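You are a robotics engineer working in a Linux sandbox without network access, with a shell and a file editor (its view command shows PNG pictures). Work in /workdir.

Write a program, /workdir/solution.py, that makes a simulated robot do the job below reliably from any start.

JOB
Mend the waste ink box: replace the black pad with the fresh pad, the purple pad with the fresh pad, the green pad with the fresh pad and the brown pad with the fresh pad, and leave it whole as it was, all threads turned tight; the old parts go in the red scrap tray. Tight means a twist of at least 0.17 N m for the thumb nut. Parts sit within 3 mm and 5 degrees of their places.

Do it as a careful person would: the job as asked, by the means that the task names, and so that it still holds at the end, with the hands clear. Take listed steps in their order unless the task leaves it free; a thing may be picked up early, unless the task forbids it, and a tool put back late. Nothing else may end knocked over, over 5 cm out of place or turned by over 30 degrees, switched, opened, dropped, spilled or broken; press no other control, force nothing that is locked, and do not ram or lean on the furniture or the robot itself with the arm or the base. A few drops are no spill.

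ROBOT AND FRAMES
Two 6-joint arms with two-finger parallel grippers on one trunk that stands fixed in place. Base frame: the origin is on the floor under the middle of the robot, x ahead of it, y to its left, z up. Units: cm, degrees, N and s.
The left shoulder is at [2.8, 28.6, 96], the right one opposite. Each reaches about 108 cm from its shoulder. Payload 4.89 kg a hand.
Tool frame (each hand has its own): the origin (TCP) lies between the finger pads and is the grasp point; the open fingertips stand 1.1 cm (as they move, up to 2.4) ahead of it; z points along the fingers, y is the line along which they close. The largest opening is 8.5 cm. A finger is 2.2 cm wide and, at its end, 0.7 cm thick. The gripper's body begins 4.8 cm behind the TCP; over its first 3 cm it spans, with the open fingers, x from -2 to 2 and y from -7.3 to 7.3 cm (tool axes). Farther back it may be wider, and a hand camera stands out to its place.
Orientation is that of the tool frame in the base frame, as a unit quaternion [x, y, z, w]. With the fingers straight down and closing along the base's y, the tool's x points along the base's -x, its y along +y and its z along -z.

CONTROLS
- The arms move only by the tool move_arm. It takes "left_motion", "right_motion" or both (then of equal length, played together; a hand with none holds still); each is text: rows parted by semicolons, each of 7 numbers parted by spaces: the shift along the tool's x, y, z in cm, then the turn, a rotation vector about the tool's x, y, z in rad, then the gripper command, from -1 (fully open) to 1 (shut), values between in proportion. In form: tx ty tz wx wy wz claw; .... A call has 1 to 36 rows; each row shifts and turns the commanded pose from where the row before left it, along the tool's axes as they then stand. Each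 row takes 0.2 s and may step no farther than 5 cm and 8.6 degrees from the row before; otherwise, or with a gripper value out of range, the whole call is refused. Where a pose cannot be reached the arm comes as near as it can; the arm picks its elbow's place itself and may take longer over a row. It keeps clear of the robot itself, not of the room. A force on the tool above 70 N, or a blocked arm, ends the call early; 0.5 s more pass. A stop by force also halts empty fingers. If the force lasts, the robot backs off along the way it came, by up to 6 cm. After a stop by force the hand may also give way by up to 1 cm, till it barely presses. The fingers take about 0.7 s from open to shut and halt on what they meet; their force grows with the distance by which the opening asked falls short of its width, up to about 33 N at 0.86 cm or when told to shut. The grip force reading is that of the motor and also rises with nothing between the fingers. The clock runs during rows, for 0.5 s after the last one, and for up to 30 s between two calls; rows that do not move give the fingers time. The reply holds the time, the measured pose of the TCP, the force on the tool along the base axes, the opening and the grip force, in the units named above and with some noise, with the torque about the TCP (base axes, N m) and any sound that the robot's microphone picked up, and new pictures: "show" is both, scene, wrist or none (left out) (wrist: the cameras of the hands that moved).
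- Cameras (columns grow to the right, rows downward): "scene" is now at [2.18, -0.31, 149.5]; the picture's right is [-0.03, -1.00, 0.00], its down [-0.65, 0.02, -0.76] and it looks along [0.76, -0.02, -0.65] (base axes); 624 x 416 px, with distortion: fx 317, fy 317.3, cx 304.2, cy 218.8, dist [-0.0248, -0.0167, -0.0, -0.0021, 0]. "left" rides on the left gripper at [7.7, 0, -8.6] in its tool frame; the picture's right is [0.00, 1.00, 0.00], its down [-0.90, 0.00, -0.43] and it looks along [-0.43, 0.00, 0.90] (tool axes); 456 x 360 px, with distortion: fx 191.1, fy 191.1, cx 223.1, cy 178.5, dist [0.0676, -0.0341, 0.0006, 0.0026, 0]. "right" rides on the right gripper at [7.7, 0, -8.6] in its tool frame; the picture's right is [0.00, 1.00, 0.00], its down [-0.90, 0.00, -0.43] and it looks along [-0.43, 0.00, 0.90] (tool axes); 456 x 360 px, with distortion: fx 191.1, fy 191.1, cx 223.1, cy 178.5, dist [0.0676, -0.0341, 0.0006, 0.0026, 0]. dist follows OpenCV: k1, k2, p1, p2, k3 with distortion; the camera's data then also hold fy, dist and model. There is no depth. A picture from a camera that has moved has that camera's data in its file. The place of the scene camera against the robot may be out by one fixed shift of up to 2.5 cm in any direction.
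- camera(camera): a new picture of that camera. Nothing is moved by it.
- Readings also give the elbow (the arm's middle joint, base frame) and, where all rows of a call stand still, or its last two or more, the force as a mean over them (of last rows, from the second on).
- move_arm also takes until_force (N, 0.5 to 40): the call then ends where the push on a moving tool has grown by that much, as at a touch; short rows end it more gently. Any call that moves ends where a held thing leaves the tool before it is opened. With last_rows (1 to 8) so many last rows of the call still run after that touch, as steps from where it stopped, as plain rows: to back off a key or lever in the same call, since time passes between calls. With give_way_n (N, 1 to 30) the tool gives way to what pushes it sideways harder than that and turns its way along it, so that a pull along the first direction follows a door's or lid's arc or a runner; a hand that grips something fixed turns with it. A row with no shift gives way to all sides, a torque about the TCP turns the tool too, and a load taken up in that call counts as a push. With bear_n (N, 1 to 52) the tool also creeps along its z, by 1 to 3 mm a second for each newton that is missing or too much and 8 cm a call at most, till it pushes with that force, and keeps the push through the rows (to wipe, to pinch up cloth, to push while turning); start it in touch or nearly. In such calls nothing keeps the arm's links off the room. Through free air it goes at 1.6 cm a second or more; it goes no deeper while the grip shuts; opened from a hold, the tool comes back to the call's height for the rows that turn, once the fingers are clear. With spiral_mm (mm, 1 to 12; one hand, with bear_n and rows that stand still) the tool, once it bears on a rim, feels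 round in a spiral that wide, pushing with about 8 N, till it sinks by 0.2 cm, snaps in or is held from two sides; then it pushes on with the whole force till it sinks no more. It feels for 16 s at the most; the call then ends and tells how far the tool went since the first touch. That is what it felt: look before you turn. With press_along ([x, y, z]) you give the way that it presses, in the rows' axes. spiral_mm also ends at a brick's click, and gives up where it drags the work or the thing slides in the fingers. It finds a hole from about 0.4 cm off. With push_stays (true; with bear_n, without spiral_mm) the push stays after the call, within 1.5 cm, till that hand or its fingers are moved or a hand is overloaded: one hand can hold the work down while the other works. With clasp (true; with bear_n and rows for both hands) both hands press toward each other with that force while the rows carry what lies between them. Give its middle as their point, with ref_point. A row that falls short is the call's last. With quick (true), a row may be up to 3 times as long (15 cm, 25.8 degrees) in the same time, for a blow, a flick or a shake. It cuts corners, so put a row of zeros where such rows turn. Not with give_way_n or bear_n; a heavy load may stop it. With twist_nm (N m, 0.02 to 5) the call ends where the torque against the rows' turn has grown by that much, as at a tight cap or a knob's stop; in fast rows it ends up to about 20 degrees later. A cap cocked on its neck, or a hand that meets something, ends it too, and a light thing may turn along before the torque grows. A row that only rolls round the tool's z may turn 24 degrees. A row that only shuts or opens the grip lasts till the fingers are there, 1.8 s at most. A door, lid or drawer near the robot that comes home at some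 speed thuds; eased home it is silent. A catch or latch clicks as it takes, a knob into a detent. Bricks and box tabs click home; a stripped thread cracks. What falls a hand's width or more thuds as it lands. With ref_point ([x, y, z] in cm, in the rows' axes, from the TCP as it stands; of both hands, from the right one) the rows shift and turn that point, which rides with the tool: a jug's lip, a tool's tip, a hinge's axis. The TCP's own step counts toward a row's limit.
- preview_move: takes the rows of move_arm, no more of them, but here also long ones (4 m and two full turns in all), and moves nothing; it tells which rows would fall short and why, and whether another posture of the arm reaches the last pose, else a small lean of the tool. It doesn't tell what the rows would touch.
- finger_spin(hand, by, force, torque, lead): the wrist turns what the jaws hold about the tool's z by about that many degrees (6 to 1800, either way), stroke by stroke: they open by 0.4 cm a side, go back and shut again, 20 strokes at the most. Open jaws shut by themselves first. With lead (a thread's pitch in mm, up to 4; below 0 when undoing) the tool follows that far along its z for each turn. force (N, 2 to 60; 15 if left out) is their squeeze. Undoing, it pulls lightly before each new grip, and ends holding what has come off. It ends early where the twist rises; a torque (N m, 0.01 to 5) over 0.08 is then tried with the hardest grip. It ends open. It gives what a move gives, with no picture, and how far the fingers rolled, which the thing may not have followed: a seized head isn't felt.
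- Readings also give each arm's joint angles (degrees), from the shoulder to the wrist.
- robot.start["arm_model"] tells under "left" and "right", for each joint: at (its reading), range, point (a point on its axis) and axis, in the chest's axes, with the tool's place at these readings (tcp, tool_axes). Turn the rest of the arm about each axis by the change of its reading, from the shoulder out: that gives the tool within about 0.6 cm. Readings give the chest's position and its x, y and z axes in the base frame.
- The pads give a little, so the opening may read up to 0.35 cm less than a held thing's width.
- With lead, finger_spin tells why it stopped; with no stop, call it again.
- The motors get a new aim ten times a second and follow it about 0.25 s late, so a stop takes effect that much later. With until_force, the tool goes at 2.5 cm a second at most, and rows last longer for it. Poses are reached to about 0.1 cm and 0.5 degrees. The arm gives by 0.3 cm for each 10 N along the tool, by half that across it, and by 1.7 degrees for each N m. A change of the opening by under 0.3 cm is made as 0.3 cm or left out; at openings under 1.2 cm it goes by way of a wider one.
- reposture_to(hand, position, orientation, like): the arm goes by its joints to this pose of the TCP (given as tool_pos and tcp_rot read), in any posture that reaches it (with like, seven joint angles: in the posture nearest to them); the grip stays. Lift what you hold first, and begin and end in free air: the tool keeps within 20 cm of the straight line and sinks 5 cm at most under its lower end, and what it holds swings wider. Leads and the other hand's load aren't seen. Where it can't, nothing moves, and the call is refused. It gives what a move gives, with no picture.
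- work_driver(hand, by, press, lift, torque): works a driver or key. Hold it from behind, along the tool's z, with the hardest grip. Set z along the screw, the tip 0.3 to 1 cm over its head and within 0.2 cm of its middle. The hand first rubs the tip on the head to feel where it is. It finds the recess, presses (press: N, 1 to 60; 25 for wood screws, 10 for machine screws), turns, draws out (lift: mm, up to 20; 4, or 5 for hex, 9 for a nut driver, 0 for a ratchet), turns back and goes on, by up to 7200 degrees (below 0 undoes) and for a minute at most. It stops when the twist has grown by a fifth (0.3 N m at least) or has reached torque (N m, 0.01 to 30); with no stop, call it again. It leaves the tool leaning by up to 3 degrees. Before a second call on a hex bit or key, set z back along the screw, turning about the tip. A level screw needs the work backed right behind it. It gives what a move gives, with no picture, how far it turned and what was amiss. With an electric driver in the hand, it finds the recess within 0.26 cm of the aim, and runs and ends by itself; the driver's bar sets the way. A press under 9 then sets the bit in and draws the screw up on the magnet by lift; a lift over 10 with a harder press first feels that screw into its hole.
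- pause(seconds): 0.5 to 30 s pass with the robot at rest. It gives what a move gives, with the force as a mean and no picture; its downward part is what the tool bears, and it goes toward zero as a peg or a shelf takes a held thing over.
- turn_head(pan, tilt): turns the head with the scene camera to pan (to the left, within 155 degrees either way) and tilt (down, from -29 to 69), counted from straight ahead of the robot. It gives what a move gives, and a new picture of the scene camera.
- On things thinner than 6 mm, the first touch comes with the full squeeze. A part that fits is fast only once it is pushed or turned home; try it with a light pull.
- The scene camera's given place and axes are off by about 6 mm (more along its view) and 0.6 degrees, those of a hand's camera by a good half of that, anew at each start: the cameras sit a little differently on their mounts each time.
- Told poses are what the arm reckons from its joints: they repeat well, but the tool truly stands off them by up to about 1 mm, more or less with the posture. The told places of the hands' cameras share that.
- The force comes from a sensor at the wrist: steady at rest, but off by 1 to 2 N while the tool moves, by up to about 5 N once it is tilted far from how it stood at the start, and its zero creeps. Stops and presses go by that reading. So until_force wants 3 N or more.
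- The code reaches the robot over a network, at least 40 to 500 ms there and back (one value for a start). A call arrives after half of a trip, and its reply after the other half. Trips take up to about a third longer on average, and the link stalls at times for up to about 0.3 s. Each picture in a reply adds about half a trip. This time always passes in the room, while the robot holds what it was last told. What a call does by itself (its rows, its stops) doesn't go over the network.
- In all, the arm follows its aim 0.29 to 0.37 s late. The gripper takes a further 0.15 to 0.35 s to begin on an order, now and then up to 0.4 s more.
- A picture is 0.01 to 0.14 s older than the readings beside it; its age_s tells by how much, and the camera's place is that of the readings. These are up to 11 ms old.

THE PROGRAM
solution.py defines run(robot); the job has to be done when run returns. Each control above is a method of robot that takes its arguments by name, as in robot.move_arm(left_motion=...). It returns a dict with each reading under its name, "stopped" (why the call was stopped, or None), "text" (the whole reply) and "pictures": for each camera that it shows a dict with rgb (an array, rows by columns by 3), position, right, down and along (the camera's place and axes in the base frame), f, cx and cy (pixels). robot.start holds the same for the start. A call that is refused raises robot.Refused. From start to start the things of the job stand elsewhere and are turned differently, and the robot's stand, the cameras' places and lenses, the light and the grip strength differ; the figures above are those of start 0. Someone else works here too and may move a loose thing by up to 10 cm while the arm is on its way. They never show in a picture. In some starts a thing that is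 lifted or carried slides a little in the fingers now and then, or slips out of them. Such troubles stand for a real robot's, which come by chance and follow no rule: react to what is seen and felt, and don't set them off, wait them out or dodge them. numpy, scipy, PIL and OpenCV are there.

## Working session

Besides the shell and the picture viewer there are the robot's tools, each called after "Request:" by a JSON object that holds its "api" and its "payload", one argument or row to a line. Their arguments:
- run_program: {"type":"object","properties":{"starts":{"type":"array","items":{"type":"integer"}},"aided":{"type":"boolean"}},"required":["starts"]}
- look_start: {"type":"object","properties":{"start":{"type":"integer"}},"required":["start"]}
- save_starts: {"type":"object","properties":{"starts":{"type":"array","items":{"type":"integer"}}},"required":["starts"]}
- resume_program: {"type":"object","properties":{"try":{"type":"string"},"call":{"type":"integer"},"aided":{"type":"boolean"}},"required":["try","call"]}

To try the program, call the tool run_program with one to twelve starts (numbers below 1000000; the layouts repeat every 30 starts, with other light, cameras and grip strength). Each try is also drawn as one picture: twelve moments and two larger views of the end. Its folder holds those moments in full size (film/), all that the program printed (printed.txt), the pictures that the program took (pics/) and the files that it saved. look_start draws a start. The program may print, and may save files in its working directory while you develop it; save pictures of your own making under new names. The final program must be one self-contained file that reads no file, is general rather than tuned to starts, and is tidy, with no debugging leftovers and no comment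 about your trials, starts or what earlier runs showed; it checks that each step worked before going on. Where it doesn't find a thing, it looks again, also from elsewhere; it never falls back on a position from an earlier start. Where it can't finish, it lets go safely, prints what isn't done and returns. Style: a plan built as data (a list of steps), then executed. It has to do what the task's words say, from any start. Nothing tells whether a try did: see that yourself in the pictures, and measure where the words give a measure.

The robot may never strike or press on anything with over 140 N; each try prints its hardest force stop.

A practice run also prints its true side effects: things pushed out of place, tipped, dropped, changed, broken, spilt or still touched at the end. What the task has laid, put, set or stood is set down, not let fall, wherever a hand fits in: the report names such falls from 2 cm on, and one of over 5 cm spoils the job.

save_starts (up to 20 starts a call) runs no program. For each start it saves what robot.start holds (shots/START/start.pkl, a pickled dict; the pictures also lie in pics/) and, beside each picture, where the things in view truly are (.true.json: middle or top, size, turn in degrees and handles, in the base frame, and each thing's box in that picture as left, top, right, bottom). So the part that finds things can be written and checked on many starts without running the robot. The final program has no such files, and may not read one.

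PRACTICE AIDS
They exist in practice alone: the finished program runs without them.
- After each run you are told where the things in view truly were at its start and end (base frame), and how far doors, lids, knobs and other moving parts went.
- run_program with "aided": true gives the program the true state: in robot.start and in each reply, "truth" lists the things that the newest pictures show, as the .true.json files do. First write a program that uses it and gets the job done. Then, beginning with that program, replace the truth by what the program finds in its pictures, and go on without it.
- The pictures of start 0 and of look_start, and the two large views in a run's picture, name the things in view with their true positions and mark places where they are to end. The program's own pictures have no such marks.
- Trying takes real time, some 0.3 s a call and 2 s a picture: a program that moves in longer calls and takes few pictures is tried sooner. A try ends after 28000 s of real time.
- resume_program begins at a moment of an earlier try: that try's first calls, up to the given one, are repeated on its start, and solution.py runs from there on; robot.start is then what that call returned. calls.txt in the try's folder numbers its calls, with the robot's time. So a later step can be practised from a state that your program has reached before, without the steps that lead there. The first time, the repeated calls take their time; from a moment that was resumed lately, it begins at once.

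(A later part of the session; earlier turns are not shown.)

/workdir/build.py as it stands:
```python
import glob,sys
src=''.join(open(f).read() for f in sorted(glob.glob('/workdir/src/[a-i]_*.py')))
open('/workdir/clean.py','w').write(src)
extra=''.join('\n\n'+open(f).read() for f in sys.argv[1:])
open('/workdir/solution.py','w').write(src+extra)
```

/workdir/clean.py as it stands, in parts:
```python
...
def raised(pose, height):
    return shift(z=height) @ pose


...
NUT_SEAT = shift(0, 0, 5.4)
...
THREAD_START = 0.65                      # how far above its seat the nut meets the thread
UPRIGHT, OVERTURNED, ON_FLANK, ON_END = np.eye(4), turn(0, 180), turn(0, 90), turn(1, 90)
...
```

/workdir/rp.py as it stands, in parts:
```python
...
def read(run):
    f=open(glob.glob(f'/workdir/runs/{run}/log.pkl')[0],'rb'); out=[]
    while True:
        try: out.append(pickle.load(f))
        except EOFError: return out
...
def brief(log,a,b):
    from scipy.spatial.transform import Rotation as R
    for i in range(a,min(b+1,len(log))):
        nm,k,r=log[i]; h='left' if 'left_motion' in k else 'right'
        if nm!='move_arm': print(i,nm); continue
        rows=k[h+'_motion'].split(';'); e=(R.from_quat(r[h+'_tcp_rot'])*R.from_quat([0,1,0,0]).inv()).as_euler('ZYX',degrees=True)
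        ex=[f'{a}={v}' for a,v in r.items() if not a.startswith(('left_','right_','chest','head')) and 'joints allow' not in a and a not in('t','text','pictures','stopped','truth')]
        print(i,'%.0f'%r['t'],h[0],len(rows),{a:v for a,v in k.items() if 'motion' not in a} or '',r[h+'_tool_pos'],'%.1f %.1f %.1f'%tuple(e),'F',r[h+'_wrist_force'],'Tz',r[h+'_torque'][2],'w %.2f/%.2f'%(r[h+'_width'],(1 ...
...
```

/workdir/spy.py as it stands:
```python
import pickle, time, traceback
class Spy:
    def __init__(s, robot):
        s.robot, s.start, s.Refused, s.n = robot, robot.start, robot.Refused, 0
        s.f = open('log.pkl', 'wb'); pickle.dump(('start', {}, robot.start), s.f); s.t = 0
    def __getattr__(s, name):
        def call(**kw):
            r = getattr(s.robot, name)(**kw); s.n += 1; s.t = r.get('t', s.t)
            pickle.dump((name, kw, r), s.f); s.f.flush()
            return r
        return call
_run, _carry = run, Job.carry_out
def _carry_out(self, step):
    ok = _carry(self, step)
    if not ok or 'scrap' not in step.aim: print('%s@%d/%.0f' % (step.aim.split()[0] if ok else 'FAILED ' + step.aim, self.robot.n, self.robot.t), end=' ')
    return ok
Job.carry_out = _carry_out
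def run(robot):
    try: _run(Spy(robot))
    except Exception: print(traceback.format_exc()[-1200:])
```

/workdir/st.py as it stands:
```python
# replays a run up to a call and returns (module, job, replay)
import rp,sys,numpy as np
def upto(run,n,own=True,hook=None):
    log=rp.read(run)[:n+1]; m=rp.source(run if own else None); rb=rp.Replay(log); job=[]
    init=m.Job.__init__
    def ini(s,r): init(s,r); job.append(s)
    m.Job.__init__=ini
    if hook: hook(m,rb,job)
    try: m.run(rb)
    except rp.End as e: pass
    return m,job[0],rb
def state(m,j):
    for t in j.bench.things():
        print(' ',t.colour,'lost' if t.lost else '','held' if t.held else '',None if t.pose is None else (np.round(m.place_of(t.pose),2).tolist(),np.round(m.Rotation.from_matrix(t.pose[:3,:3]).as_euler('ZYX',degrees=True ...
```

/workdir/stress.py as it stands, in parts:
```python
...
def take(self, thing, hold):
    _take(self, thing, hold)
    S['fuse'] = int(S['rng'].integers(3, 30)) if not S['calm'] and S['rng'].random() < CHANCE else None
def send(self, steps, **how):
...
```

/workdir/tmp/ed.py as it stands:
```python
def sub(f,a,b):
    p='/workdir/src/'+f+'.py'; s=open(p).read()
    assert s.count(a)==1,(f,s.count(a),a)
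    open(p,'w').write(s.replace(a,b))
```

Request:
{"api": "run_program", "payload": {
  "starts": [22,25,29,42,43,44,45,46,47,48],
  "aided": true
}}

```text
start 22: the program ran to its end; ended at 1074 s after 424 calls; force stops 0; side effects: none; picture: runs/020_start22/film.png
truly, at the start (base frame, cm): fresh pad middle [83.1, 14.1, 76.5], turned -76.0 degrees; fresh pad middle [71.2, 9.5, 76.5], turned 6.0 degrees; fresh pad middle [73.3, 28.2, 76.5], turned -109.0 degrees; fresh pad middle [75.5, 21.9, 76.5], turned 155.0 degrees; box cover middle [81.7, 2.0, 78.2], turned -90.0 degrees; thumb nut middle [81.7, 2.0, 80.0], turned -90.0 degrees; red scrap tray top [78.2, -19.0, 75.0], turned -90.0 degrees; scrap tray middle [78.2, -19.0, 76.0], turned -90.0 degrees; spray bottle trigger middle [95.5, 68.6, 96.5], turned to -0.0 degrees (shut 0.0, open 20.0); waste ink box middle [81.7, 2.0, 77.6], turned -90.0 degrees; grey job board middle [78.2, 2.0, 74.7], turned -90.0 degrees; spray bottle middle [95.5, 65.0, 87.5], turned -90.0 degrees; waste ink box leaflet middle [96.5, 2.8, 87.2], turned -90.0 degrees; control panel middle [112.8, 35.5, 86.1], turned to 57.0 degrees (shut 0.0, open 72.0)
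truly, at the end (base frame, cm): box cover middle [81.7, 2.0, 78.2], turned -90.0 degrees; thumb nut middle [81.8, 2.0, 80.0], turned 165.0 degrees; black pad middle [75.4, -15.0, 76.9], turned -89.0 degrees; purple pad middle [74.7, -18.4, 76.9], turned -90.0 degrees; green pad middle [80.3, -17.7, 76.9], turned 1.0 degrees; brown pad middle [84.7, -17.6, 76.9], turned -180.0 degrees; red scrap tray top [78.2, -19.0, 75.0], turned -90.0 degrees
truly, parts that move: spray bottle trigger turns from 0 (shut) to 20 (open) degrees: -0 at the start, -0 to -0 on the way, -0 at the end; control panel turns from 0 (shut) to 72 (open) degrees: 57 at the start, 57 to 57 on the way, 57 at the end; output tray slides from 0 (shut) to 160 (open) mm: 160 at the start, 160 to 160 on the way, 160 at the end
find@5/10 measure@18/40 measure@27/62 find@31/101 [flipped @142] take@142/380 take@156/419 tell@158/424 fit@184/487 [drop white [1, 12, 5] @203] While trying to fit a fresh pad in place of the purple one: the fresh pad slipped out of the fingers
[drop white [-7, 10, 7] @214] While trying to fit a fresh pad in place of the purple one: the fresh pad slipped out of the fingers
fit@231/609 fit@257/672 fit@285/741 While trying to put the cover on: the cover slipped out of the fingers
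put@309/802 While trying to screw the thumb nut on tight: the nut doesn't sit right on its stud
While trying to screw the thumb nut on tight: the nut doesn't sit right on its stud
While trying to screw the thumb nut on tight: the nut doesn't sit right on its stud
While trying to screw the thumb nut on tight: the nut doesn't sit right on its stud
While trying to screw the thumb nut on tight: the nut doesn't sit right on its stud
While trying to screw the thumb nut on tight: the nut doesn't sit right on its stud
FAILED screw the thumb nut on tight@423/1070 Not done: screw the thumb nut on tight; see that the old pads lie in the tray.

start 25: the program ran to its end; ended at 1080 s after 396 calls; force stops 0; side effects: none; picture: runs/020_start25/film.png
truly, at the start (base frame, cm): fresh pad middle [80.2, 26.0, 76.5], turned 97.0 degrees; fresh pad middle [88.6, 9.5, 76.5], turned -15.0 degrees; fresh pad middle [87.2, 19.0, 76.5], turned 112.0 degrees; fresh pad middle [73.5, 13.7, 76.5], turned -1.0 degrees; box cover middle [86.7, -3.0, 78.2], turned -90.0 degrees; thumb nut middle [86.7, -3.0, 80.0], turned -90.0 degrees; red scrap tray top [83.2, -24.0, 75.0], turned -90.0 degrees; scrap tray middle [83.2, -24.0, 76.0], turned -90.0 degrees; grey job board middle [83.2, -3.0, 74.7], turned -90.0 degrees; waste ink box middle [86.7, -3.0, 77.6], turned -90.0 degrees
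truly, at the end (base frame, cm): fresh pad middle [86.7, -8.3, 76.9], turned 90.0 degrees; fresh pad middle [86.7, -0.8, 76.9], turned -90.0 degrees; fresh pad middle [86.7, -5.3, 76.9], turned 90.0 degrees; fresh pad middle [86.7, 2.2, 76.9], turned 90.0 degrees; box cover middle [86.6, -3.2, 78.2], turned -90.0 degrees; thumb nut middle [86.7, -3.1, 80.0], turned 172.0 degrees; black pad middle [77.2, -20.0, 77.5], turned -90.0 degrees; purple pad middle [81.3, -23.4, 77.5], turned -90.0 degrees; green pad middle [86.3, -19.8, 76.9], turned -89.0 degrees; brown pad middle [86.3, -27.0, 76.9], turned -89.0 degrees; red scrap tray top [83.2, -24.0, 75.0], turned -90.0 degrees
truly, parts that move: control panel turns from 0 (shut) to 72 (open) degrees: 57 at the start, 57 to 57 on the way, 57 at the end; output tray slides from 0 (shut) to 160 (open) mm: 160 at the start, 160 to 160 on the way, 160 at the end; start key slides from 0 (shut) to 1 (open) mm: -0 at the start, -0 to -0 on the way, -0 at the end; stop key slides from 0 (shut) to 1 (open) mm: -0 at the start, -0 to -0 on the way, -0 at the end; feed key slides from 0 (shut) to 1 (open) mm: -0 at the start, -0 to -0 on the way, -0 at the end; ink key slides from 0 (shut) to 1 (open) mm: -0 at the start, -0 to -0 on the way, -0 at the end; menu key slides from 0 (shut) to 1 (open) mm: -0 at the start, -0 to -0 on the way, -0 at the end; back key slides from 0 (shut) to 1 (open) mm: -0 at the start, -0 to -0 on the way, -0 at the end
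find@5/9 measure@18/36 measure@27/59 find@37/128 take@96/271 take@110/308 tell@112/313 [drop black [-4, 5, 7] @119] While trying to put the black pad in the scrap tray: the black pad slipped out of the fingers
fit@157/465 [drop purple [-2, 2, 9] @164] While trying to put the purple pad in the scrap tray: the purple pad slipped out of the fingers
fit@197/555 fit@225/626 [drop white [-6, 29, 6] @246] While trying to fit a fresh pad in place of the brown one: the fresh pad slipped out of the fingers
[drop white [-7, 29, 5] @262] While trying to fit a fresh pad in place of the brown one: the fresh pad slipped out of the fingers
fit@285/826 put@301/880 screw@393/1073 see@395/1077 take@396/1080 The box is mended.

start 29: the program ran to its end; ended at 801 s after 354 calls; force stops 0; side effects: none; picture: runs/020_start29/film.png
truly, at the start (base frame, cm): fresh pad middle [86.5, 23.7, 76.5], turned 24.0 degrees; fresh pad middle [79.9, 19.0, 76.5], turned 148.0 degrees; fresh pad middle [71.9, 12.2, 76.5], turned -167.0 degrees; fresh pad middle [74.3, 24.4, 76.5], turned -13.0 degrees; box cover middle [81.7, 2.0, 78.2], turned -90.0 degrees; thumb nut middle [81.7, 2.0, 80.0], turned -90.0 degrees; red scrap tray top [78.2, -19.0, 75.0], turned -90.0 degrees; scrap tray middle [78.2, -19.0, 76.0], turned -90.0 degrees
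truly, at the end (base frame, cm): box cover middle [81.8, 2.1, 78.2], turned -90.0 degrees; thumb nut middle [81.7, 2.0, 80.0], turned 173.0 degrees; black pad middle [72.0, -17.1, 77.5], turned 0.0 degrees; purple pad middle [78.3, -14.8, 76.9], turned -90.0 degrees; green pad middle [78.3, -18.4, 76.9], turned -90.0 degrees; brown pad middle [74.9, -21.9, 76.9], turned -89.0 degrees; red scrap tray top [78.2, -19.0, 75.0], turned -90.0 degrees
truly, parts that move: control panel turns from 0 (shut) to 72 (open) degrees: 57 at the start, 57 to 57 on the way, 57 at the end; output tray slides from 0 (shut) to 160 (open) mm: 160 at the start, 160 to 160 on the way, 160 at the end
find@5/8 measure@18/32 measure@27/52 find@31/87 take@90/208 take@117/291 tell@119/295 [drop black [-2, 5, 7] @126] While trying to put the black pad in the scrap tray: the black pad slipped out of the fingers
fit@158/389 fit@184/442 While trying to fit a fresh pad in place of the green one: the fresh pad slipped out of the fingers
fit@219/519 fit@246/590 put@261/622 screw@351/790 see@353/796 take@354/801 The box is mended.

start 42: the program ran to its end; ended at 957 s after 405 calls; force stops 0; side effects: none; picture: runs/020_start42/film.png
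truly, at the start (base frame, cm): fresh pad middle [68.8, 18.8, 76.5], turned 98.0 degrees; fresh pad middle [80.4, 26.0, 76.5], turned -163.0 degrees; fresh pad middle [76.4, 34.1, 76.5], turned 18.0 degrees; fresh pad middle [67.1, 28.2, 76.5], turned 87.0 degrees; box cover middle [76.7, 7.0, 78.2], turned -90.0 degrees; thumb nut middle [76.7, 7.0, 80.0], turned -90.0 degrees; red scrap tray top [73.2, -14.0, 75.0], turned -90.0 degrees; scrap tray middle [73.2, -14.0, 76.0], turned -90.0 degrees; grey job board middle [73.2, 7.0, 74.7], turned -90.0 degrees; waste ink box middle [76.7, 7.0, 77.6], turned -90.0 degrees; waste ink box leaflet middle [91.5, 7.8, 87.2], turned -90.0 degrees; stop key middle [106.3, 35.0, 85.8], slid to -0.0 (shut 0.0, open 0.1)
truly, at the end (base frame, cm): box cover middle [76.8, 7.0, 78.2], turned -90.0 degrees; thumb nut middle [76.7, 7.0, 80.0], turned 171.0 degrees; black pad middle [70.7, -9.9, 76.9], turned -90.0 degrees; purple pad middle [75.8, -11.3, 76.9], turned -93.0 degrees; green pad middle [71.4, -14.8, 76.9], turned -90.0 degrees; brown pad middle [70.0, -18.2, 76.9], turned -90.0 degrees; red scrap tray top [73.2, -14.0, 75.0], turned -90.0 degrees
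truly, parts that move: stop key slides from 0 (shut) to 1 (open) mm: -0 at the start, -0 to -0 on the way, -0 at the end; control panel turns from 0 (shut) to 72 (open) degrees: 57 at the start, 57 to 57 on the way, 57 at the end; output tray slides from 0 (shut) to 160 (open) mm: 160 at the start, 160 to 160 on the way, 160 at the end; start key slides from 0 (shut) to 1 (open) mm: -0 at the start, -0 to -0 on the way, -0 at the end; feed key slides from 0 (shut) to 1 (open) mm: -0 at the start, -0 to -0 on the way, -0 at the end
find@5/10 measure@18/36 measure@27/59 find@31/96 [flipped @129] take@129/315 take@143/350 tell@145/355 fit@171/413 [drop purple [-7, -3, 8] @178] While trying to put the purple pad in the scrap tray: the purple pad slipped out of the fingers
fit@219/558 fit@245/611 fit@272/678 put@287/712 [drop yellow [-10, 4, 6] @307] While trying to screw the thumb nut on tight: the thumb nut slipped out of the fingers
screw@402/947 see@404/951 take@405/957 The box is mended.

start 43: the program ran to its end; ended at 768 s after 341 calls; force stops 0; side effects: none; picture: runs/020_start43/film.png
truly, at the start (base frame, cm): fresh pad middle [82.2, 7.9, 76.5], turned -162.0 degrees; fresh pad middle [87.4, 15.8, 76.5], turned 86.0 degrees; fresh pad middle [72.8, 17.1, 76.5], turned -8.0 degrees; fresh pad middle [79.3, -5.0, 76.5], turned -1.0 degrees; box cover middle [86.7, -8.0, 78.2], turned -90.0 degrees; thumb nut middle [86.7, -8.0, 80.0], turned -90.0 degrees; red scrap tray top [83.2, -29.0, 75.0], turned -90.0 degrees; scrap tray middle [83.2, -29.0, 76.0], turned -90.0 degrees; grey job board middle [83.2, -8.0, 74.7], turned -90.0 degrees; waste ink box middle [86.7, -8.0, 77.6], turned -90.0 degrees
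truly, at the end (base frame, cm): fresh pad middle [86.6, -2.7, 76.9], turned -90.0 degrees; fresh pad middle [86.6, -13.4, 76.9], turned 90.0 degrees; fresh pad middle [86.6, -5.8, 76.9], turned 90.0 degrees; fresh pad middle [86.6, -10.3, 76.9], turned 90.0 degrees; box cover middle [86.6, -8.1, 78.2], turned -90.0 degrees; thumb nut middle [86.7, -8.1, 80.0], turned 162.0 degrees; black pad middle [77.0, -27.9, 76.9], turned 180.0 degrees; purple pad middle [80.4, -27.9, 76.9], turned -180.0 degrees; green pad middle [84.0, -27.9, 76.9], turned -180.0 degrees; brown pad middle [87.5, -27.9, 76.9], turned 180.0 degrees; red scrap tray top [83.2, -29.0, 75.0], turned -90.0 degrees
truly, parts that move: control panel turns from 0 (shut) to 72 (open) degrees: 57 at the start, 57 to 57 on the way, 57 at the end; output tray slides from 0 (shut) to 160 (open) mm: 160 at the start, 160 to 160 on the way, 160 at the end
find@5/10 measure@18/36 measure@27/57 find@31/94 take@90/224 take@104/259 tell@106/264 fit@133/322 [drop white [-14, 25, 5] @152] While trying to fit a fresh pad in place of the purple one: the fresh pad slipped out of the fingers
fit@170/404 fit@196/459 fit@237/548 put@252/580 screw@338/761 see@340/765 take@341/768 The box is mended.

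start 44: the program ran to its end; ended at 878 s after 356 calls; force stops 0; side effects: none; picture: runs/020_start44/film.png
truly, at the start (base frame, cm): fresh pad middle [64.4, 6.9, 76.5], turned 25.0 degrees; fresh pad middle [80.6, 20.6, 76.5], turned 29.0 degrees; fresh pad middle [69.4, 32.9, 76.5], turned 171.0 degrees; fresh pad middle [68.3, 16.5, 76.5], turned -133.0 degrees; box cover middle [76.7, 7.0, 78.2], turned -90.0 degrees; thumb nut middle [76.7, 7.0, 80.0], turned -90.0 degrees; red scrap tray top [73.2, -14.0, 75.0], turned -90.0 degrees; scrap tray middle [73.2, -14.0, 76.0], turned -90.0 degrees; grey job board middle [73.2, 7.0, 74.7], turned -90.0 degrees; waste ink box middle [76.7, 7.0, 77.6], turned -90.0 degrees; funnel middle [92.5, -16.5, 76.9], turned -70.0 degrees; waste ink beaker middle [92.0, -36.5, 77.8], turned -90.0 degrees
truly, at the end (base frame, cm): box cover middle [76.7, 6.9, 78.2], turned -90.0 degrees; thumb nut middle [76.7, 7.0, 80.0], turned -109.0 degrees; black pad middle [70.6, -10.0, 76.9], turned -90.0 degrees; purple pad middle [76.7, -11.4, 76.9], turned -90.0 degrees; green pad middle [71.3, -14.8, 76.9], turned -90.0 degrees; brown pad middle [70.1, -18.3, 76.9], turned -90.0 degrees; red scrap tray top [73.2, -14.0, 75.0], turned -90.0 degrees
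truly, parts that move: control panel turns from 0 (shut) to 72 (open) degrees: 57 at the start, 57 to 57 on the way, 57 at the end; output tray slides from 0 (shut) to 160 (open) mm: 160 at the start, 160 to 160 on the way, 160 at the end; start key slides from 0 (shut) to 1 (open) mm: -0 at the start, -0 to -0 on the way, -0 at the end; stop key slides from 0 (shut) to 1 (open) mm: -0 at the start, -0 to -0 on the way, -0 at the end; back key slides from 0 (shut) to 1 (open) mm: -0 at the start, -0 to -0 on the way, -0 at the end
find@5/9 measure@18/38 measure@27/61 find@33/110 [drop yellow [-4, -5, 8] @86] While trying to take the thumb nut off: the thumb nut slipped out of the fingers
take@90/249 take@104/288 tell@106/293 fit@132/354 [drop purple [-7, 2, 8] @139] While trying to put the purple pad in the scrap tray: the purple pad slipped out of the fingers
[drop white [4, 14, 8] @163] While trying to fit a fresh pad in place of the purple one: the fresh pad slipped out of the fingers
fit@180/471 fit@206/532 [drop white [-8, 4, 7] @226] While trying to fit a fresh pad in place of the brown one: the fresh pad slipped out of the fingers
fit@243/622 put@257/654 [drop yellow [-7, -5, 4] @263] While trying to screw the thumb nut on tight: the thumb nut slipped out of the fingers
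screw@353/867 see@355/874 take@356/878 The box is mended.

start 45: the program ran to its end; ended at 755 s after 333 calls; force stops 0; side effects: none; picture: runs/020_start45/film.png
truly, at the start (base frame, cm): fresh pad middle [73.5, 1.1, 76.5], turned 109.0 degrees; fresh pad middle [69.4, 18.3, 76.5], turned -56.0 degrees; fresh pad middle [76.3, 19.9, 76.5], turned 176.0 degrees; fresh pad middle [74.2, 6.2, 76.5], turned 89.0 degrees; box cover middle [81.7, -8.0, 78.2], turned -90.0 degrees; thumb nut middle [81.7, -8.0, 80.0], turned -90.0 degrees; red scrap tray top [78.2, -29.0, 75.0], turned -90.0 degrees; scrap tray middle [78.2, -29.0, 76.0], turned -90.0 degrees; grey job board middle [78.2, -8.0, 74.7], turned -90.0 degrees; waste ink box middle [81.7, -8.0, 77.6], turned -90.0 degrees
truly, at the end (base frame, cm): fresh pad middle [81.8, -5.9, 76.9], turned 90.0 degrees; fresh pad middle [81.7, -10.2, 76.9], turned -90.0 degrees; fresh pad middle [81.6, -13.4, 76.9], turned -90.0 degrees; fresh pad middle [81.8, -2.8, 76.9], turned 90.0 degrees; box cover middle [81.7, -8.0, 78.2], turned -91.0 degrees; thumb nut middle [81.7, -8.0, 80.0], turned 177.0 degrees; black pad middle [72.2, -27.9, 76.9], turned 180.0 degrees; purple pad middle [79.2, -25.1, 76.9], turned -90.0 degrees; green pad middle [84.1, -27.9, 76.9], turned -180.0 degrees; brown pad middle [75.8, -32.9, 76.9], turned 90.0 degrees; red scrap tray top [78.2, -29.0, 75.0], turned -90.0 degrees; scrap tray middle [78.2, -29.0, 76.0], turned -90.0 degrees
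truly, parts that move: control panel turns from 0 (shut) to 72 (open) degrees: 57 at the start, 57 to 57 on the way, 57 at the end; output tray slides from 0 (shut) to 160 (open) mm: 160 at the start, 160 to 160 on the way, 160 at the end; start key slides from 0 (shut) to 1 (open) mm: -0 at the start, -0 to -0 on the way, -0 at the end; scan key slides from 0 (shut) to 1 (open) mm: -0 at the start, -0 to -0 on the way, -0 at the end
find@5/10 measure@18/35 measure@27/56 find@33/105 take@92/238 take@106/272 tell@108/277 [drop white [-7, 14, 8] @128] While trying to fit a fresh pad in place of the black one: the fresh pad slipped out of the fingers
fit@145/359 fit@171/411 fit@197/465 [drop brown [0, -5, 4] @203] While trying to put the brown pad in the scrap tray: the brown pad slipped out of the fingers
fit@233/548 put@247/577 screw@330/749 see@332/752 take@333/755 The box is mended.

start 46: the program ran to its end; ended at 918 s after 413 calls; force stops 0; side effects: none; picture: runs/020_start46/film.png
truly, at the start (base frame, cm): fresh pad middle [75.9, -2.1, 76.5], turned 90.0 degrees; fresh pad middle [91.6, 2.4, 76.5], turned -16.0 degrees; fresh pad middle [87.5, 13.7, 76.5], turned -74.0 degrees; fresh pad middle [75.8, 9.2, 76.5], turned -82.0 degrees; box cover middle [86.7, -13.0, 78.2], turned -90.0 degrees; thumb nut middle [86.7, -13.0, 80.0], turned -90.0 degrees; red scrap tray top [83.2, -34.0, 75.0], turned -90.0 degrees; scrap tray middle [83.2, -34.0, 76.0], turned -90.0 degrees; grey job board middle [83.2, -13.0, 74.7], turned -90.0 degrees
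truly, at the end (base frame, cm): fresh pad middle [86.7, -7.7, 76.9], turned 90.0 degrees; fresh pad middle [86.7, -15.1, 76.9], turned 90.0 degrees; fresh pad middle [86.7, -18.4, 76.9], turned -90.0 degrees; fresh pad middle [86.7, -10.8, 76.9], turned -90.0 degrees; box cover middle [86.7, -13.0, 78.2], turned -90.0 degrees; thumb nut middle [86.6, -13.0, 80.0], turned 75.0 degrees; black pad middle [77.0, -32.6, 76.9], turned 180.0 degrees; purple pad middle [80.5, -32.6, 76.9], turned 180.0 degrees; green pad middle [83.9, -32.6, 76.9], turned 180.0 degrees; brown pad middle [87.5, -32.7, 76.9], turned 180.0 degrees
truly, parts that move: control panel turns from 0 (shut) to 72 (open) degrees: 57 at the start, 57 to 57 on the way, 57 at the end; output tray slides from 0 (shut) to 160 (open) mm: 160 at the start, 160 to 160 on the way, 160 at the end; start key slides from 0 (shut) to 1 (open) mm: -0 at the start, -0 to -0 on the way, -0 at the end; ink key slides from 0 (shut) to 1 (open) mm: -0 at the start, -0 to -0 on the way, -0 at the end; test key slides from 0 (shut) to 1 (open) mm: -0 at the start, -0 to -0 on the way, -0 at the end; plus key slides from 0 (shut) to 1 (open) mm: -0 at the start, -0 to -0 on the way, -0 at the end
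find@5/8 measure@18/34 measure@27/55 find@32/95 [flipped @129] take@129/310 take@143/346 tell@145/351 fit@171/404 [drop purple [0, 2, 8] @178] While trying to put the purple pad in the scrap tray: the purple pad slipped out of the fingers
fit@208/482 [drop green [0, -2, 8] @215] While trying to put the green pad in the scrap tray: the green pad slipped out of the fingers
fit@245/563 fit@287/657 put@301/686 [drop yellow [0, -11, 8] @308] While trying to screw the thumb nut on tight: the thumb nut slipped out of the fingers
While trying to screw the thumb nut on tight: the nut doesn't sit right on its stud
While trying to screw the thumb nut on tight: the nut doesn't sit right on its stud
While trying to screw the thumb nut on tight: the nut doesn't sit right on its stud
While trying to screw the thumb nut on tight: the nut doesn't sit right on its stud
While trying to screw the thumb nut on tight: the nut doesn't sit right on its stud
FAILED screw the thumb nut on tight@412/915 Not done: screw the thumb nut on tight; see that the old pads lie in the tray.

start 47: the program ran to its end; ended at 990 s after 425 calls; force stops 0; side effects: none; picture: runs/020_start47/film.png
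truly, at the start (base frame, cm): fresh pad middle [71.3, 18.4, 76.5], turned -152.0 degrees; fresh pad middle [82.0, 14.5, 76.5], turned -114.0 degrees; fresh pad middle [86.9, 24.3, 76.5], turned 176.0 degrees; fresh pad middle [76.5, 21.1, 76.5], turned 169.0 degrees; box cover middle [81.7, 2.0, 78.2], turned -90.0 degrees; thumb nut middle [81.7, 2.0, 80.0], turned -90.0 degrees; red scrap tray top [78.2, -19.0, 75.0], turned -90.0 degrees; scrap tray middle [78.2, -19.0, 76.0], turned -90.0 degrees; grey job board middle [78.2, 2.0, 74.7], turned -90.0 degrees; waste ink box middle [81.7, 2.0, 77.6], turned -90.0 degrees
truly, at the end (base frame, cm): box cover middle [81.7, 2.1, 78.2], turned -91.0 degrees; thumb nut middle [81.7, 2.0, 80.0], turned -155.0 degrees; black pad middle [75.3, -14.9, 76.9], turned -90.0 degrees; purple pad middle [74.6, -18.4, 76.9], turned -90.0 degrees; green pad middle [74.7, -21.9, 76.9], turned -90.0 degrees; brown pad middle [80.3, -17.7, 76.9], turned 0.0 degrees; red scrap tray top [78.2, -19.0, 75.0], turned -90.0 degrees
truly, parts that move: start key slides from 0 (shut) to 1 (open) mm: -0 at the start, -0 to -0 on the way, -0 at the end; stop key slides from 0 (shut) to 1 (open) mm: -0 at the start, -0 to -0 on the way, -0 at the end; control panel turns from 0 (shut) to 72 (open) degrees: 57 at the start, 57 to 57 on the way, 57 at the end; output tray slides from 0 (shut) to 160 (open) mm: 160 at the start, 160 to 160 on the way, 160 at the end
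find@5/9 measure@18/35 measure@27/59 find@31/95 [flipped @142] take@142/350 take@156/385 tell@158/390 fit@185/457 fit@211/513 fit@239/579 fit@265/640 put@280/672 [drop yellow [-9, 4, 5] @312] While trying to screw the thumb nut on tight: the thumb nut slipped out of the fingers
screw@422/982 see@424/986 take@425/990 The box is mended.

start 48: the program ran to its end; ended at 786 s after 363 calls; force stops 0; side effects: none; picture: runs/020_start48/film.png
truly, at the start (base frame, cm): fresh pad middle [75.7, 27.6, 76.5], turned -83.0 degrees; fresh pad middle [64.5, 24.6, 76.5], turned 100.0 degrees; fresh pad middle [69.4, 34.9, 76.5], turned -110.0 degrees; fresh pad middle [68.0, 7.2, 76.5], turned 44.0 degrees; box cover middle [76.7, 7.0, 78.2], turned -90.0 degrees; thumb nut middle [76.7, 7.0, 80.0], turned -90.0 degrees; red scrap tray top [73.2, -14.0, 75.0], turned -90.0 degrees; scrap tray middle [73.2, -14.0, 76.0], turned -90.0 degrees; grey job board middle [73.2, 7.0, 74.7], turned -90.0 degrees; waste ink box middle [76.7, 7.0, 77.6], turned -90.0 degrees; waste ink box leaflet middle [91.5, 7.8, 87.2], turned -90.0 degrees
truly, at the end (base frame, cm): box cover middle [76.7, 7.0, 78.2], turned -90.0 degrees; thumb nut middle [76.7, 7.0, 80.0], turned -156.0 degrees; black pad middle [70.5, -10.0, 76.9], turned -90.0 degrees; purple pad middle [75.5, -12.7, 76.9], turned 0.0 degrees; green pad middle [70.4, -18.3, 76.9], turned -90.0 degrees; brown pad middle [79.6, -12.7, 76.9], turned 0.0 degrees; red scrap tray top [73.2, -14.0, 75.0], turned -90.0 degrees
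truly, parts that move: start key slides from 0 (shut) to 1 (open) mm: -0 at the start, -0 to -0 on the way, -0 at the end; feed key slides from 0 (shut) to 1 (open) mm: -0 at the start, -0 to -0 on the way, -0 at the end; control panel turns from 0 (shut) to 72 (open) degrees: 57 at the start, 57 to 57 on the way, 57 at the end; output tray slides from 0 (shut) to 160 (open) mm: 160 at the start, 160 to 160 on the way, 160 at the end; stop key slides from 0 (shut) to 1 (open) mm: -0 at the start, -0 to -0 on the way, -0 at the end; ink key slides from 0 (shut) to 1 (open) mm: -0 at the start, -0 to -0 on the way, -0 at the end; menu key slides from 0 (shut) to 1 (open) mm: -0 at the start, -0 to -0 on the way, -0 at the end; back key slides from 0 (shut) to 1 (open) mm: -0 at the start, -0 to -0 on the way, -0 at the end
find@5/10 measure@18/34 measure@27/53 find@33/101 take@92/229 take@106/264 tell@108/268 [drop white [-7, 5, 7] @128] While trying to fit a fresh pad in place of the black one: the fresh pad slipped out of the fingers
[drop white [-6, 5, 5] @138] While trying to fit a fresh pad in place of the black one: the fresh pad slipped out of the fingers
fit@168/409 [drop purple [0, 2, 4] @174] While trying to put the purple pad in the scrap tray: the purple pad slipped out of the fingers
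fit@204/480 fit@230/532 fit@256/584 put@270/613 screw@360/778 see@362/782 take@363/786 The box is mended.
```

```bash
cd /workdir; export OMP_NUM_THREADS=1 OPENBLAS_NUM_THREADS=1; python3 - <<'E'
import rp,numpy as np
for run,a,b in(('020_start22',309,424),('020_start46',301,412)):
    log=rp.read(run); last=None; print(run)
    for i in range(a,b):
        x=[(t['centre'],t['tilt']) for t in log[i][2].get('truth',[]) if t['name']=='thumb nut']
        if x!=last: print(' ',i,x,end=''); last=x
    print()
log=rp.read('020_start22'); rp.brief(log,318,375)
E
```

```text
020_start22
  309 [([74.6, -8.1, 75.3], 180)]  314 [([74.7, -8.0, 75.3], 180)]  315 [([74.7, -8.0, 80.0], 180)]  316 [([81.9, 1.9, 82.7], 179)]  319 [([81.9, 1.9, 81.4], 179)]  320 [([81.7, 2.0, 80.0], 180)]  321 [([81.7, 2.1, 80.0], 180)]  327 [([81.7, 2.0, 80.0], 180)]  336 [([81.6, 2.0, 82.8], 180)]  337 [([81.6, 2.0, 82.7], 180)]  338 [([81.7, 2.0, 82.7], 179)]  339 [([81.7, 2.0, 80.2], 180)]  340 [([81.7, 2.0, 80.0], 180)]  355 [([81.7, 2.0, 82.7], 180)]  357 [([81.7, 2.0, 82.7], 179)]  358 [([81.7, 2.0, 80.2], 180)]  359 [([81.7, 2.0, 80.0], 180)]  374 [([81.7, 2.0, 82.7], 180)]  375 [([81.7, 2.0, 82.8], 180)]  376 [([81.7, 2.0, 82.8], 179)]  377 [([81.7, 2.0, 80.2], 179)]  378 [([81.7, 2.0, 80.0], 180)]  393 [([81.7, 2.0, 82.8], 180)]  394 [([81.7, 2.0, 82.7], 180)]  395 [([81.7, 2.0, 82.7], 179)]  396 [([81.7, 2.0, 80.2], 179)]  397 [([81.8, 2.0, 80.0], 180)]  411 [([81.7, 2.0, 80.0], 180)]  412 [([81.7, 2.0, 82.8], 180)]  414 [([81.7, 1.9, 82.8], 180)]  415 [([81.8, 2.0, 80.3], 180)]  416 [([81.8, 2.0, 80.0], 180)]
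020_start46
  301 [([86.7, -24.3, 75.3], 180)]  307 [([86.7, -24.3, 80.0], 180)]  308 [([86.7, -23.3, 82.7], 180)]  309 [([86.7, -23.3, 75.3], 180)]  318 [([86.7, -23.3, 80.0], 180)]  319 [([86.7, -13.0, 82.8], 180)]  322 [([86.8, -12.9, 81.4], 180)]  323 [([86.6, -13.0, 80.0], 180)]  340 [([86.6, -12.9, 80.0], 180)]  341 [([86.6, -12.9, 82.7], 180)]  343 [([86.7, -13.0, 82.7], 179)]  344 [([86.6, -13.0, 80.1], 179)]  345 [([86.6, -13.0, 80.0], 180)]  362 [([86.6, -13.0, 82.7], 180)]  365 [([86.7, -13.0, 80.1], 180)]  366 [([86.7, -13.0, 80.0], 180)]  381 [([86.7, -13.0, 82.7], 180)]  383 [([86.7, -13.0, 82.8], 180)]  384 [([86.7, -13.0, 80.2], 180)]  385 [([86.7, -13.0, 80.0], 180)]  399 [([86.7, -12.9, 80.0], 180)]  400 [([86.6, -12.9, 82.7], 180)]  402 [([86.6, -13.0, 82.7], 180)]  403 [([86.7, -13.0, 81.2], 180)]  404 [([86.6, -13.0, 80.0], 180)]
318 822 l 1  [81.76, 2.04, 84.62] -29.9 -0.1 0.0 F [-0.1, -0.4, -0.3] Tz -0.02 w 2.35/1.80 gf 24.9 
319 826 l 17 {'until_force': 3.5} [81.77, 2.04, 83.29] -30.4 -0.1 0.0 F [0.2, 0.0, 0.7] Tz 0.0 w 2.35/1.80 gf 25.2 stopped in row 13 (left hand): the force on the tool changed by as much as was asked; the commanded pose now lies on the row's line, as far along as t stopped in row 13 (left hand)=the force on the tool changed by as much as was asked; the commanded pose now lies on the row's line, as far along as the tool got
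320 833 l 2 {'bear_n': 6, 'spiral_mm': 4, 'press_along': [0.0019, -0.0005, 1.0]} [81.54, 2.19, 81.91] -30.3 -0.3 -0.2 F [-0.2, 0.4, 1.1] Tz 0.0 w 2.35/1.80 gf 24.7 stopped in row 2 (left hand): it sank and bears again, or is held from two sides; the commanded pose is now the measured one the left tool went since the first touch=[-0.24, 0.19, -1.38] stopped in row 2 (left hand)=it sank and bears again, or is held from two sides; the commanded pose is now the measured one
321 835 l 1  [81.54, 2.2, 81.91] -30.3 -0.3 -0.2 F [0.2, 0.6, 0.6] Tz -0.01 w 3.79/3.80 gf 0.1 
322 836 l 4  [81.5, 2.22, 84.37] -30.3 -0.3 -0.2 F [0.3, 0.2, 0.0] Tz -0.02 w 3.79/3.80 gf 0.1 
323 838 l 1 {'show': 'wrist'} [81.5, 2.22, 84.35] -30.3 -0.3 -0.2 F [0.4, 0.2, 0.1] Tz -0.03 w 3.79/3.80 gf 0.0 
324 840 l 5  [81.83, 2.09, 85.23] -0.3 0.1 -0.2 F [0.0, 0.4, -0.3] Tz -0.04 w 3.79/3.80 gf 0.2 
325 842 l 1  [81.82, 2.09, 85.22] -0.3 0.1 -0.2 F [0.1, 0.5, -0.3] Tz -0.04 w 1.20/1.20 gf 0.0 
326 843 l 1  [81.77, 2.0, 85.2] -0.3 0.0 0.3 F [0.2, 0.2, -0.2] Tz -0.01 w 1.20/1.20 gf 0.1 
327 847 l 19 {'until_force': 3.5} [81.72, 2.06, 83.1] 0.1 0.1 -0.2 F [0.3, 0.1, 1.1] Tz -0.01 w 1.20/1.20 gf 0.1 stopped in row 15 (left hand): the force on the tool changed by as much as was asked; the commanded pose now lies on the row's line, as far along as t stopped in row 15 (left hand)=the force on the tool changed by as much as was asked; the commanded pose now lies on the row's line, as far along as the tool got
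328 849 l 2  [81.7, 2.06, 84.46] 0.1 0.0 -0.2 F [0.2, -0.1, -0.4] Tz -0.04 w 1.20/1.20 gf 0.1 
329 853 l 14  [81.81, 3.61, 84.43] 89.8 55.1 0.2 F [1.4, -0.9, -0.6] Tz -0.1 w 1.20/1.20 gf 0.1 
330 855 l 1 {'show': 'wrist'} [81.82, 3.62, 84.43] 89.6 55.1 0.2 F [1.5, -1.0, -0.7] Tz -0.1 w 3.79/3.80 gf 0.2 
331 861 l 18  [81.79, 2.12, 84.33] -30.0 -0.1 0.3 F [0.3, 0.0, 0.1] Tz -0.02 w 3.79/3.80 gf 0.2 
332 862 l 1 {'show': 'wrist'} [81.78, 2.11, 84.33] -29.9 -0.0 0.4 F [0.3, 0.1, 0.3] Tz -0.03 w 3.79/3.80 gf 0.0 
333 863 l 1  [81.76, 2.01, 84.34] -30.4 -0.3 -0.1 F [0.2, 0.0, 0.3] Tz -0.03 w 3.79/3.80 gf 0.1 
334 866 l 6 {'until_force': 3.5} [81.72, 2.08, 81.88] -29.9 0.2 -0.3 F [0.4, 0.0, 0.4] Tz 0.0 w 3.79/3.80 gf 0.1 
335 868 l 1  [81.72, 2.08, 81.87] -29.9 0.2 -0.3 F [0.2, 0.0, 0.5] Tz 0.0 w 2.35/1.80 gf 24.9 
336 869 l 2  [81.71, 2.09, 84.65] -29.9 0.2 -0.3 F [0.6, 0.5, -0.3] Tz -0.01 w 2.35/1.80 gf 25.6 
337 871 l 1 {'show': 'wrist'} [81.71, 2.09, 84.63] -29.9 0.2 -0.3 F [0.7, 0.2, 0.0] Tz -0.01 w 2.35/1.80 gf 25.0 
338 872 l 1  [81.71, 2.08, 84.63] -30.4 -0.0 0.4 F [0.7, 0.4, -0.7] Tz -0.01 w 2.35/1.80 gf 25.6 
339 877 l 17 {'until_force': 3.5} [81.7, 2.04, 82.08] -30.4 -0.1 -0.1 F [0.5, 0.6, -0.6] Tz -0.01 w 2.35/1.80 gf 25.3 
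340 878 l 1  [81.73, 2.03, 82.1] -30.4 0.2 -0.3 F [0.2, 0.0, -0.2] Tz -0.01 w 3.79/3.80 gf 0.1 
341 880 l 3  [81.69, 2.07, 84.32] -30.4 0.2 -0.3 F [0.5, 0.0, -0.5] Tz -0.02 w 3.79/3.80 gf 0.1 
342 881 l 1 {'show': 'wrist'} [81.69, 2.07, 84.3] -30.4 0.2 -0.3 F [0.4, -0.2, -0.4] Tz -0.02 w 3.79/3.80 gf 0.1 
343 884 l 5  [81.76, 2.06, 85.23] -0.2 -0.1 -0.2 F [0.3, 0.4, 0.0] Tz -0.02 w 3.79/3.80 gf 0.1 
344 886 l 1  [81.76, 2.06, 85.22] -0.3 -0.1 -0.2 F [0.4, 0.4, -0.1] Tz -0.03 w 1.20/1.20 gf 0.0 
345 887 l 1  [81.76, 2.05, 85.23] 0.2 -0.1 0.3 F [0.1, -0.1, 0.1] Tz -0.02 w 1.20/1.20 gf 0.0 
346 891 l 19 {'until_force': 3.5} [81.76, 2.01, 83.08] -0.2 -0.1 -0.2 F [0.3, 0.4, 0.9] Tz -0.02 w 1.20/1.20 gf 0.1 stopped in row 15 (left hand): the force on the tool changed by as much as was asked; the commanded pose now lies on the row's line, as far along as t stopped in row 15 (left hand)=the force on the tool changed by as much as was asked; the commanded pose now lies on the row's line, as far along as the tool got
347 892 l 2  [81.76, 2.01, 84.47] -0.2 -0.1 -0.2 F [0.2, 0.2, -0.4] Tz -0.01 w 1.20/1.20 gf 0.0 
348 897 l 15  [81.8, 3.63, 84.37] 89.8 54.9 0.1 F [1.6, -0.4, -0.1] Tz -0.11 w 1.20/1.20 gf 0.0 
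349 899 l 1 {'show': 'wrist'} [81.78, 3.62, 84.37] 89.8 54.8 -0.0 F [1.5, -0.3, -0.2] Tz -0.09 w 3.79/3.80 gf 0.1 
350 905 l 18  [81.77, 2.0, 84.37] -30.3 0.2 -0.3 F [0.0, 0.1, 0.3] Tz -0.01 w 3.79/3.80 gf 0.1 
351 906 l 1 {'show': 'wrist'} [81.78, 2.03, 84.36] -30.3 0.2 -0.3 F [0.3, 0.3, 0.3] Tz -0.01 w 3.79/3.80 gf 0.1 
352 907 l 1  [81.77, 2.03, 84.36] -30.2 -0.0 0.4 F [0.2, 0.6, 0.2] Tz 0.0 w 3.79/3.80 gf 0.1 
353 910 l 6 {'until_force': 3.5} [81.76, 2.05, 81.97] -30.2 -0.3 -0.1 F [0.0, 0.1, 0.0] Tz 0.01 w 3.79/3.80 gf 0.0 
354 912 l 1  [81.77, 2.06, 81.98] -30.2 -0.3 -0.1 F [0.0, 0.4, -0.1] Tz 0.01 w 2.35/1.80 gf 25.6 
355 914 l 2  [81.77, 2.07, 84.68] -30.2 -0.3 -0.1 F [0.1, -0.1, -0.8] Tz -0.02 w 2.35/1.80 gf 25.2 
356 915 l 1 {'show': 'wrist'} [81.77, 2.07, 84.67] -30.2 -0.3 -0.1 F [0.2, 0.2, -1.0] Tz -0.02 w 2.35/1.80 gf 25.0 
357 917 l 1  [81.78, 2.07, 84.66] -30.2 0.2 -0.3 F [0.1, 0.2, -1.0] Tz -0.01 w 2.35/1.80 gf 24.8 
358 921 l 16 {'until_force': 3.5} [81.81, 2.04, 82.19] -30.5 0.1 0.1 F [0.2, 0.2, -0.7] Tz 0.0 w 2.35/1.80 gf 25.2 
359 922 l 1  [81.81, 2.04, 82.19] -30.5 0.1 0.1 F [0.4, 0.3, -0.2] Tz 0.0 w 3.79/3.80 gf 0.0 
360 924 l 3  [81.78, 2.05, 84.32] -30.5 0.0 0.1 F [0.3, 0.0, -0.5] Tz -0.02 w 3.79/3.80 gf 0.2 
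361 925 l 1 {'show': 'wrist'} [81.78, 2.05, 84.31] -30.5 0.1 0.1 F [0.4, 0.2, -0.3] Tz -0.02 w 3.79/3.80 gf 0.0 
362 928 l 5  [81.79, 2.06, 85.21] -0.2 0.0 0.2 F [-0.2, 0.2, -0.5] Tz -0.01 w 3.79/3.80 gf 0.1 
363 930 l 1  [81.8, 2.05, 85.22] 0.0 0.0 0.2 F [-0.2, 0.0, -0.4] Tz -0.01 w 1.20/1.20 gf 0.1 
364 931 l 1  [81.78, 2.04, 85.2] -0.5 -0.0 -0.3 F [0.0, 0.1, -0.4] Tz -0.02 w 1.20/1.20 gf 0.1 
365 935 l 19 {'until_force': 3.5} [81.71, 2.01, 83.09] 0.0 0.0 0.2 F [0.6, 0.4, 1.3] Tz 0.0 w 1.20/1.20 gf 0.0 stopped in row 15 (left hand): the force on the tool changed by as much as was asked; the commanded pose now lies on the row's line, as far along as t stopped in row 15 (left hand)=the force on the tool changed by as much as was asked; the commanded pose now lies on the row's line, as far along as the tool got
366 937 l 2  [81.7, 2.05, 84.54] 0.0 0.0 0.1 F [0.4, 0.5, -0.6] Tz -0.04 w 1.20/1.20 gf 0.0 
367 942 l 15  [81.73, 3.57, 84.3] 89.1 54.9 -0.5 F [1.7, -0.9, -0.1] Tz -0.11 w 1.20/1.20 gf 0.1 
368 943 l 1 {'show': 'wrist'} [81.72, 3.56, 84.29] 89.4 54.9 -0.3 F [1.6, -0.7, 0.0] Tz -0.1 w 3.79/3.80 gf 0.0 
369 949 l 18  [81.78, 2.04, 84.37] -30.2 -0.3 -0.3 F [0.2, 0.2, 0.4] Tz 0.0 w 3.79/3.80 gf 0.1 
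370 950 l 1 {'show': 'wrist'} [81.78, 2.08, 84.37] -30.1 -0.3 -0.3 F [0.1, 0.3, 0.1] Tz 0.01 w 3.79/3.80 gf 0.1 
371 952 l 1  [81.79, 2.07, 84.35] -30.1 0.4 0.0 F [0.1, 0.1, 0.2] Tz 0.01 w 3.79/3.80 gf 0.0 
372 954 l 6 {'until_force': 3.5} [81.7, 2.04, 81.96] -30.1 0.1 0.2 F [0.1, 0.3, -0.2] Tz -0.01 w 3.79/3.80 gf 0.0 
373 956 l 1  [81.7, 2.04, 81.96] -30.1 -0.0 0.4 F [0.0, 0.4, -0.2] Tz -0.01 w 2.35/1.80 gf 25.7 
374 958 l 2  [81.72, 2.07, 84.68] -30.1 -0.0 0.4 F [0.3, 0.2, -0.6] Tz -0.03 w 2.35/1.80 gf 24.7 
375 959 l 1 {'show': 'wrist'} [81.72, 2.06, 84.73] -30.1 -0.0 0.4 F [0.2, 0.1, -0.7] Tz -0.03 w 2.35/1.80 gf 25.0 
```

```bash
cd /workdir; export OMP_NUM_THREADS=1 OPENBLAS_NUM_THREADS=1; cat > tr2.py <<'E'
# replays with the stress hooks of the run itself
import sys,rp,tr
from multiprocessing import Pool
if __name__=='__main__':
    for s in Pool(2).imap(tr.job,sys.argv[1:]): print(s,flush=True)
E
timeout 570 python3 tr.py 020_start22:285:360 020_start46:300:365
```

```text
020_start22
285 PICK l blue [2.6, 22.3, 1.0] up2 w 5.8 tilt 0->0 to [0.0, 0.0, 3.6]
292 load blue off [0.2, -0.1, -3.9] tilt 0 / 0 w 5.16 gf 0.1 z 5.0
292 STOP stopped in row 6 (left hand): the held thing left the tool; the commanded pose is now the measured one
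292 While trying to put the cover on: the cover slipped out of the fingers
294 blue found [2.9, 22.3, 1.1] err 0.1 t0
294 PICK l blue [2.9, 22.3, 1.1] up2 w 5.8 tilt 0->0 to [0.0, 0.0, 3.6]
301 load blue off [-0.1, -0.1, 0.1] tilt 0 / 0 w 5.8 gf 25.1 z 5.7
305 left 1.43 blue [-0.0, -0.0, 5.1]
306 spiral stopped in row 2 (left hand): it sank and bears again, or is held from two sides; the commanded pose is now the measured
309 PICK l yellow [-7.0, -10.1, 0.7] up2 w 2.4 tilt 0->0 to [0.0, 0.0, 6.1]
315 load yellow off [0.1, -0.2, 0.1] tilt 180 / 0 w 2.35 gf 25.2 z 5.4
319 left 0.74 yellow [0.0, -0.0, 8.0]
320 spiral stopped in row 2 (left hand): it sank and bears again, or is held from two sides; the commanded pose is now the measured
323 *yellow moved [0.0, 0.0, 5.4] err 0.1 t180
328 While trying to screw the thumb nut on tight: the nut doesn't sit right on its stud
328 PICK l yellow [0.0, 0.0, 5.4] up2 w 2.4 tilt 55->35 to [-11.5, -0.5, 1.2]
330 *yellow moved [0.0, 0.0, 5.4] err 0.1 t180
330 PICK l yellow [0.0, 0.0, 5.4] up2 w 2.4 tilt 0->0 to [0.0, 0.0, 6.1]
342 *yellow moved [0.0, 0.0, 5.4] err 0.1 t180
347 While trying to screw the thumb nut on tight: the nut doesn't sit right on its stud
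347 PICK l yellow [0.0, 0.0, 5.4] up2 w 2.4 tilt 55->35 to [-11.5, -0.5, 1.2]
349 *yellow moved [0.0, 0.0, 5.4] err 0.1 t180
349 PICK l yellow [0.0, 0.0, 5.4] up2 w 2.4 tilt 0->0 to [0.0, 0.0, 6.1]
020_start46
301 PICK r yellow [0.1, -11.3, 0.7] up2 w 2.4 tilt 0->0 to [0.0, 0.0, 6.1]
307 load yellow off [0.0, 0.1, 0.1] tilt 180 / 0 w 2.35 gf 23.2 z 5.4
308 [drop yellow [0, -11, 8] @308]
310 load yellow off [0.0, 0.2, -7.4] tilt 180 / 0 w 1.8 gf 0.0 z 8.1
310 While trying to screw the thumb nut on tight: the thumb nut slipped out of the fingers
312 yellow found [-0.1, -10.3, 0.7] err 0.2 t180
312 PICK r yellow [-0.1, -10.3, 0.7] up2 w 2.4 tilt 0->0 to [0.0, 0.0, 6.1]
318 load yellow off [0.0, 0.1, 0.1] tilt 180 / 0 w 2.35 gf 22.4 z 5.4
322 left 0.72 yellow [-0.0, 0.0, 8.0]
323 spiral stopped in row 2 (right hand): it sank and bears again, or is held from two sides; the commanded pose is now the measure
326 *yellow moved [0.0, 0.0, 5.4] err 0.1 t180
331 While trying to screw the thumb nut on tight: the nut doesn't sit right on its stud
331 PICK r yellow [0.0, 0.0, 5.4] up2 w 2.4 tilt 55->35 to [-11.5, 1.5, 1.2]
333 *yellow moved [0.0, 0.0, 6.1] err 0.6 t180
333 PICK r yellow [0.0, 0.0, 6.1] up2 w 2.4 tilt 0->0 to [0.0, 0.0, 6.1]
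335 *yellow moved [0.0, 0.0, 5.4] err 0.1 t180
335 PICK r yellow [0.0, 0.0, 5.4] up2 w 2.4 tilt 0->0 to [0.0, 0.0, 6.1]
347 *yellow moved [0.0, 0.0, 5.4] err 0.1 t180
352 While trying to screw the thumb nut on tight: the nut doesn't sit right on its stud
352 PICK r yellow [0.0, 0.0, 5.4] up2 w 2.4 tilt 55->35 to [-11.5, 1.5, 1.2]
354 *yellow moved [0.0, 0.0, 6.1] err 0.6 t180
354 PICK r yellow [0.0, 0.0, 6.1] up2 w 2.4 tilt 0->0 to [0.0, 0.0, 6.1]
356 *yellow moved [0.0, 0.0, 5.4] err 0.1 t180
356 PICK r yellow [0.0, 0.0, 5.4] up2 w 2.4 tilt 0->0 to [0.0, 0.0, 6.1]
```

```bash
cd /workdir; export OMP_NUM_THREADS=1 OPENBLAS_NUM_THREADS=1; cat tmp/ed.py - > tmp/e45.py <<'E'
sub('h_job','''            nut.pose = raised(NUT_SEAT, rise) if self.threaded or rise > THREAD_START / 2 else NUT_SEAT @ OVERTURNED
''','''            nut.stuck = not self.threaded and rise < THREAD_START / 2
            nut.pose = NUT_SEAT @ OVERTURNED if nut.stuck else raised(NUT_SEAT, rise)
''')
sub('d_things','''# an old pad that no hand has lifted from its bay''','''# known to lie where only a hand can get it out, whatever pictures suggest''')
E
python3 tmp/e45.py; sed -i "s/^CHANCE, FLIP = .*/CHANCE, FLIP = {'blue': 0.6, 'yellow': 0.5}, 0.4/; s/S\['rng'\].random() < CHANCE else/S['rng'].random() < CHANCE.get(thing.colour, 0.1) else/; s/integers(3, 30)/integers(3, 24)/" stress.py; grep -n CHANCE stress.py; python3 build.py stress.py spy.py; cp -r src src_021
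```

```text
3:CHANCE, FLIP = {'blue': 0.6, 'yellow': 0.5}, 0.4
12:    S['fuse'] = int(S['rng'].integers(3, 24)) if not S['calm'] and S['rng'].random() < CHANCE.get(thing.colour, 0.1) else None
```

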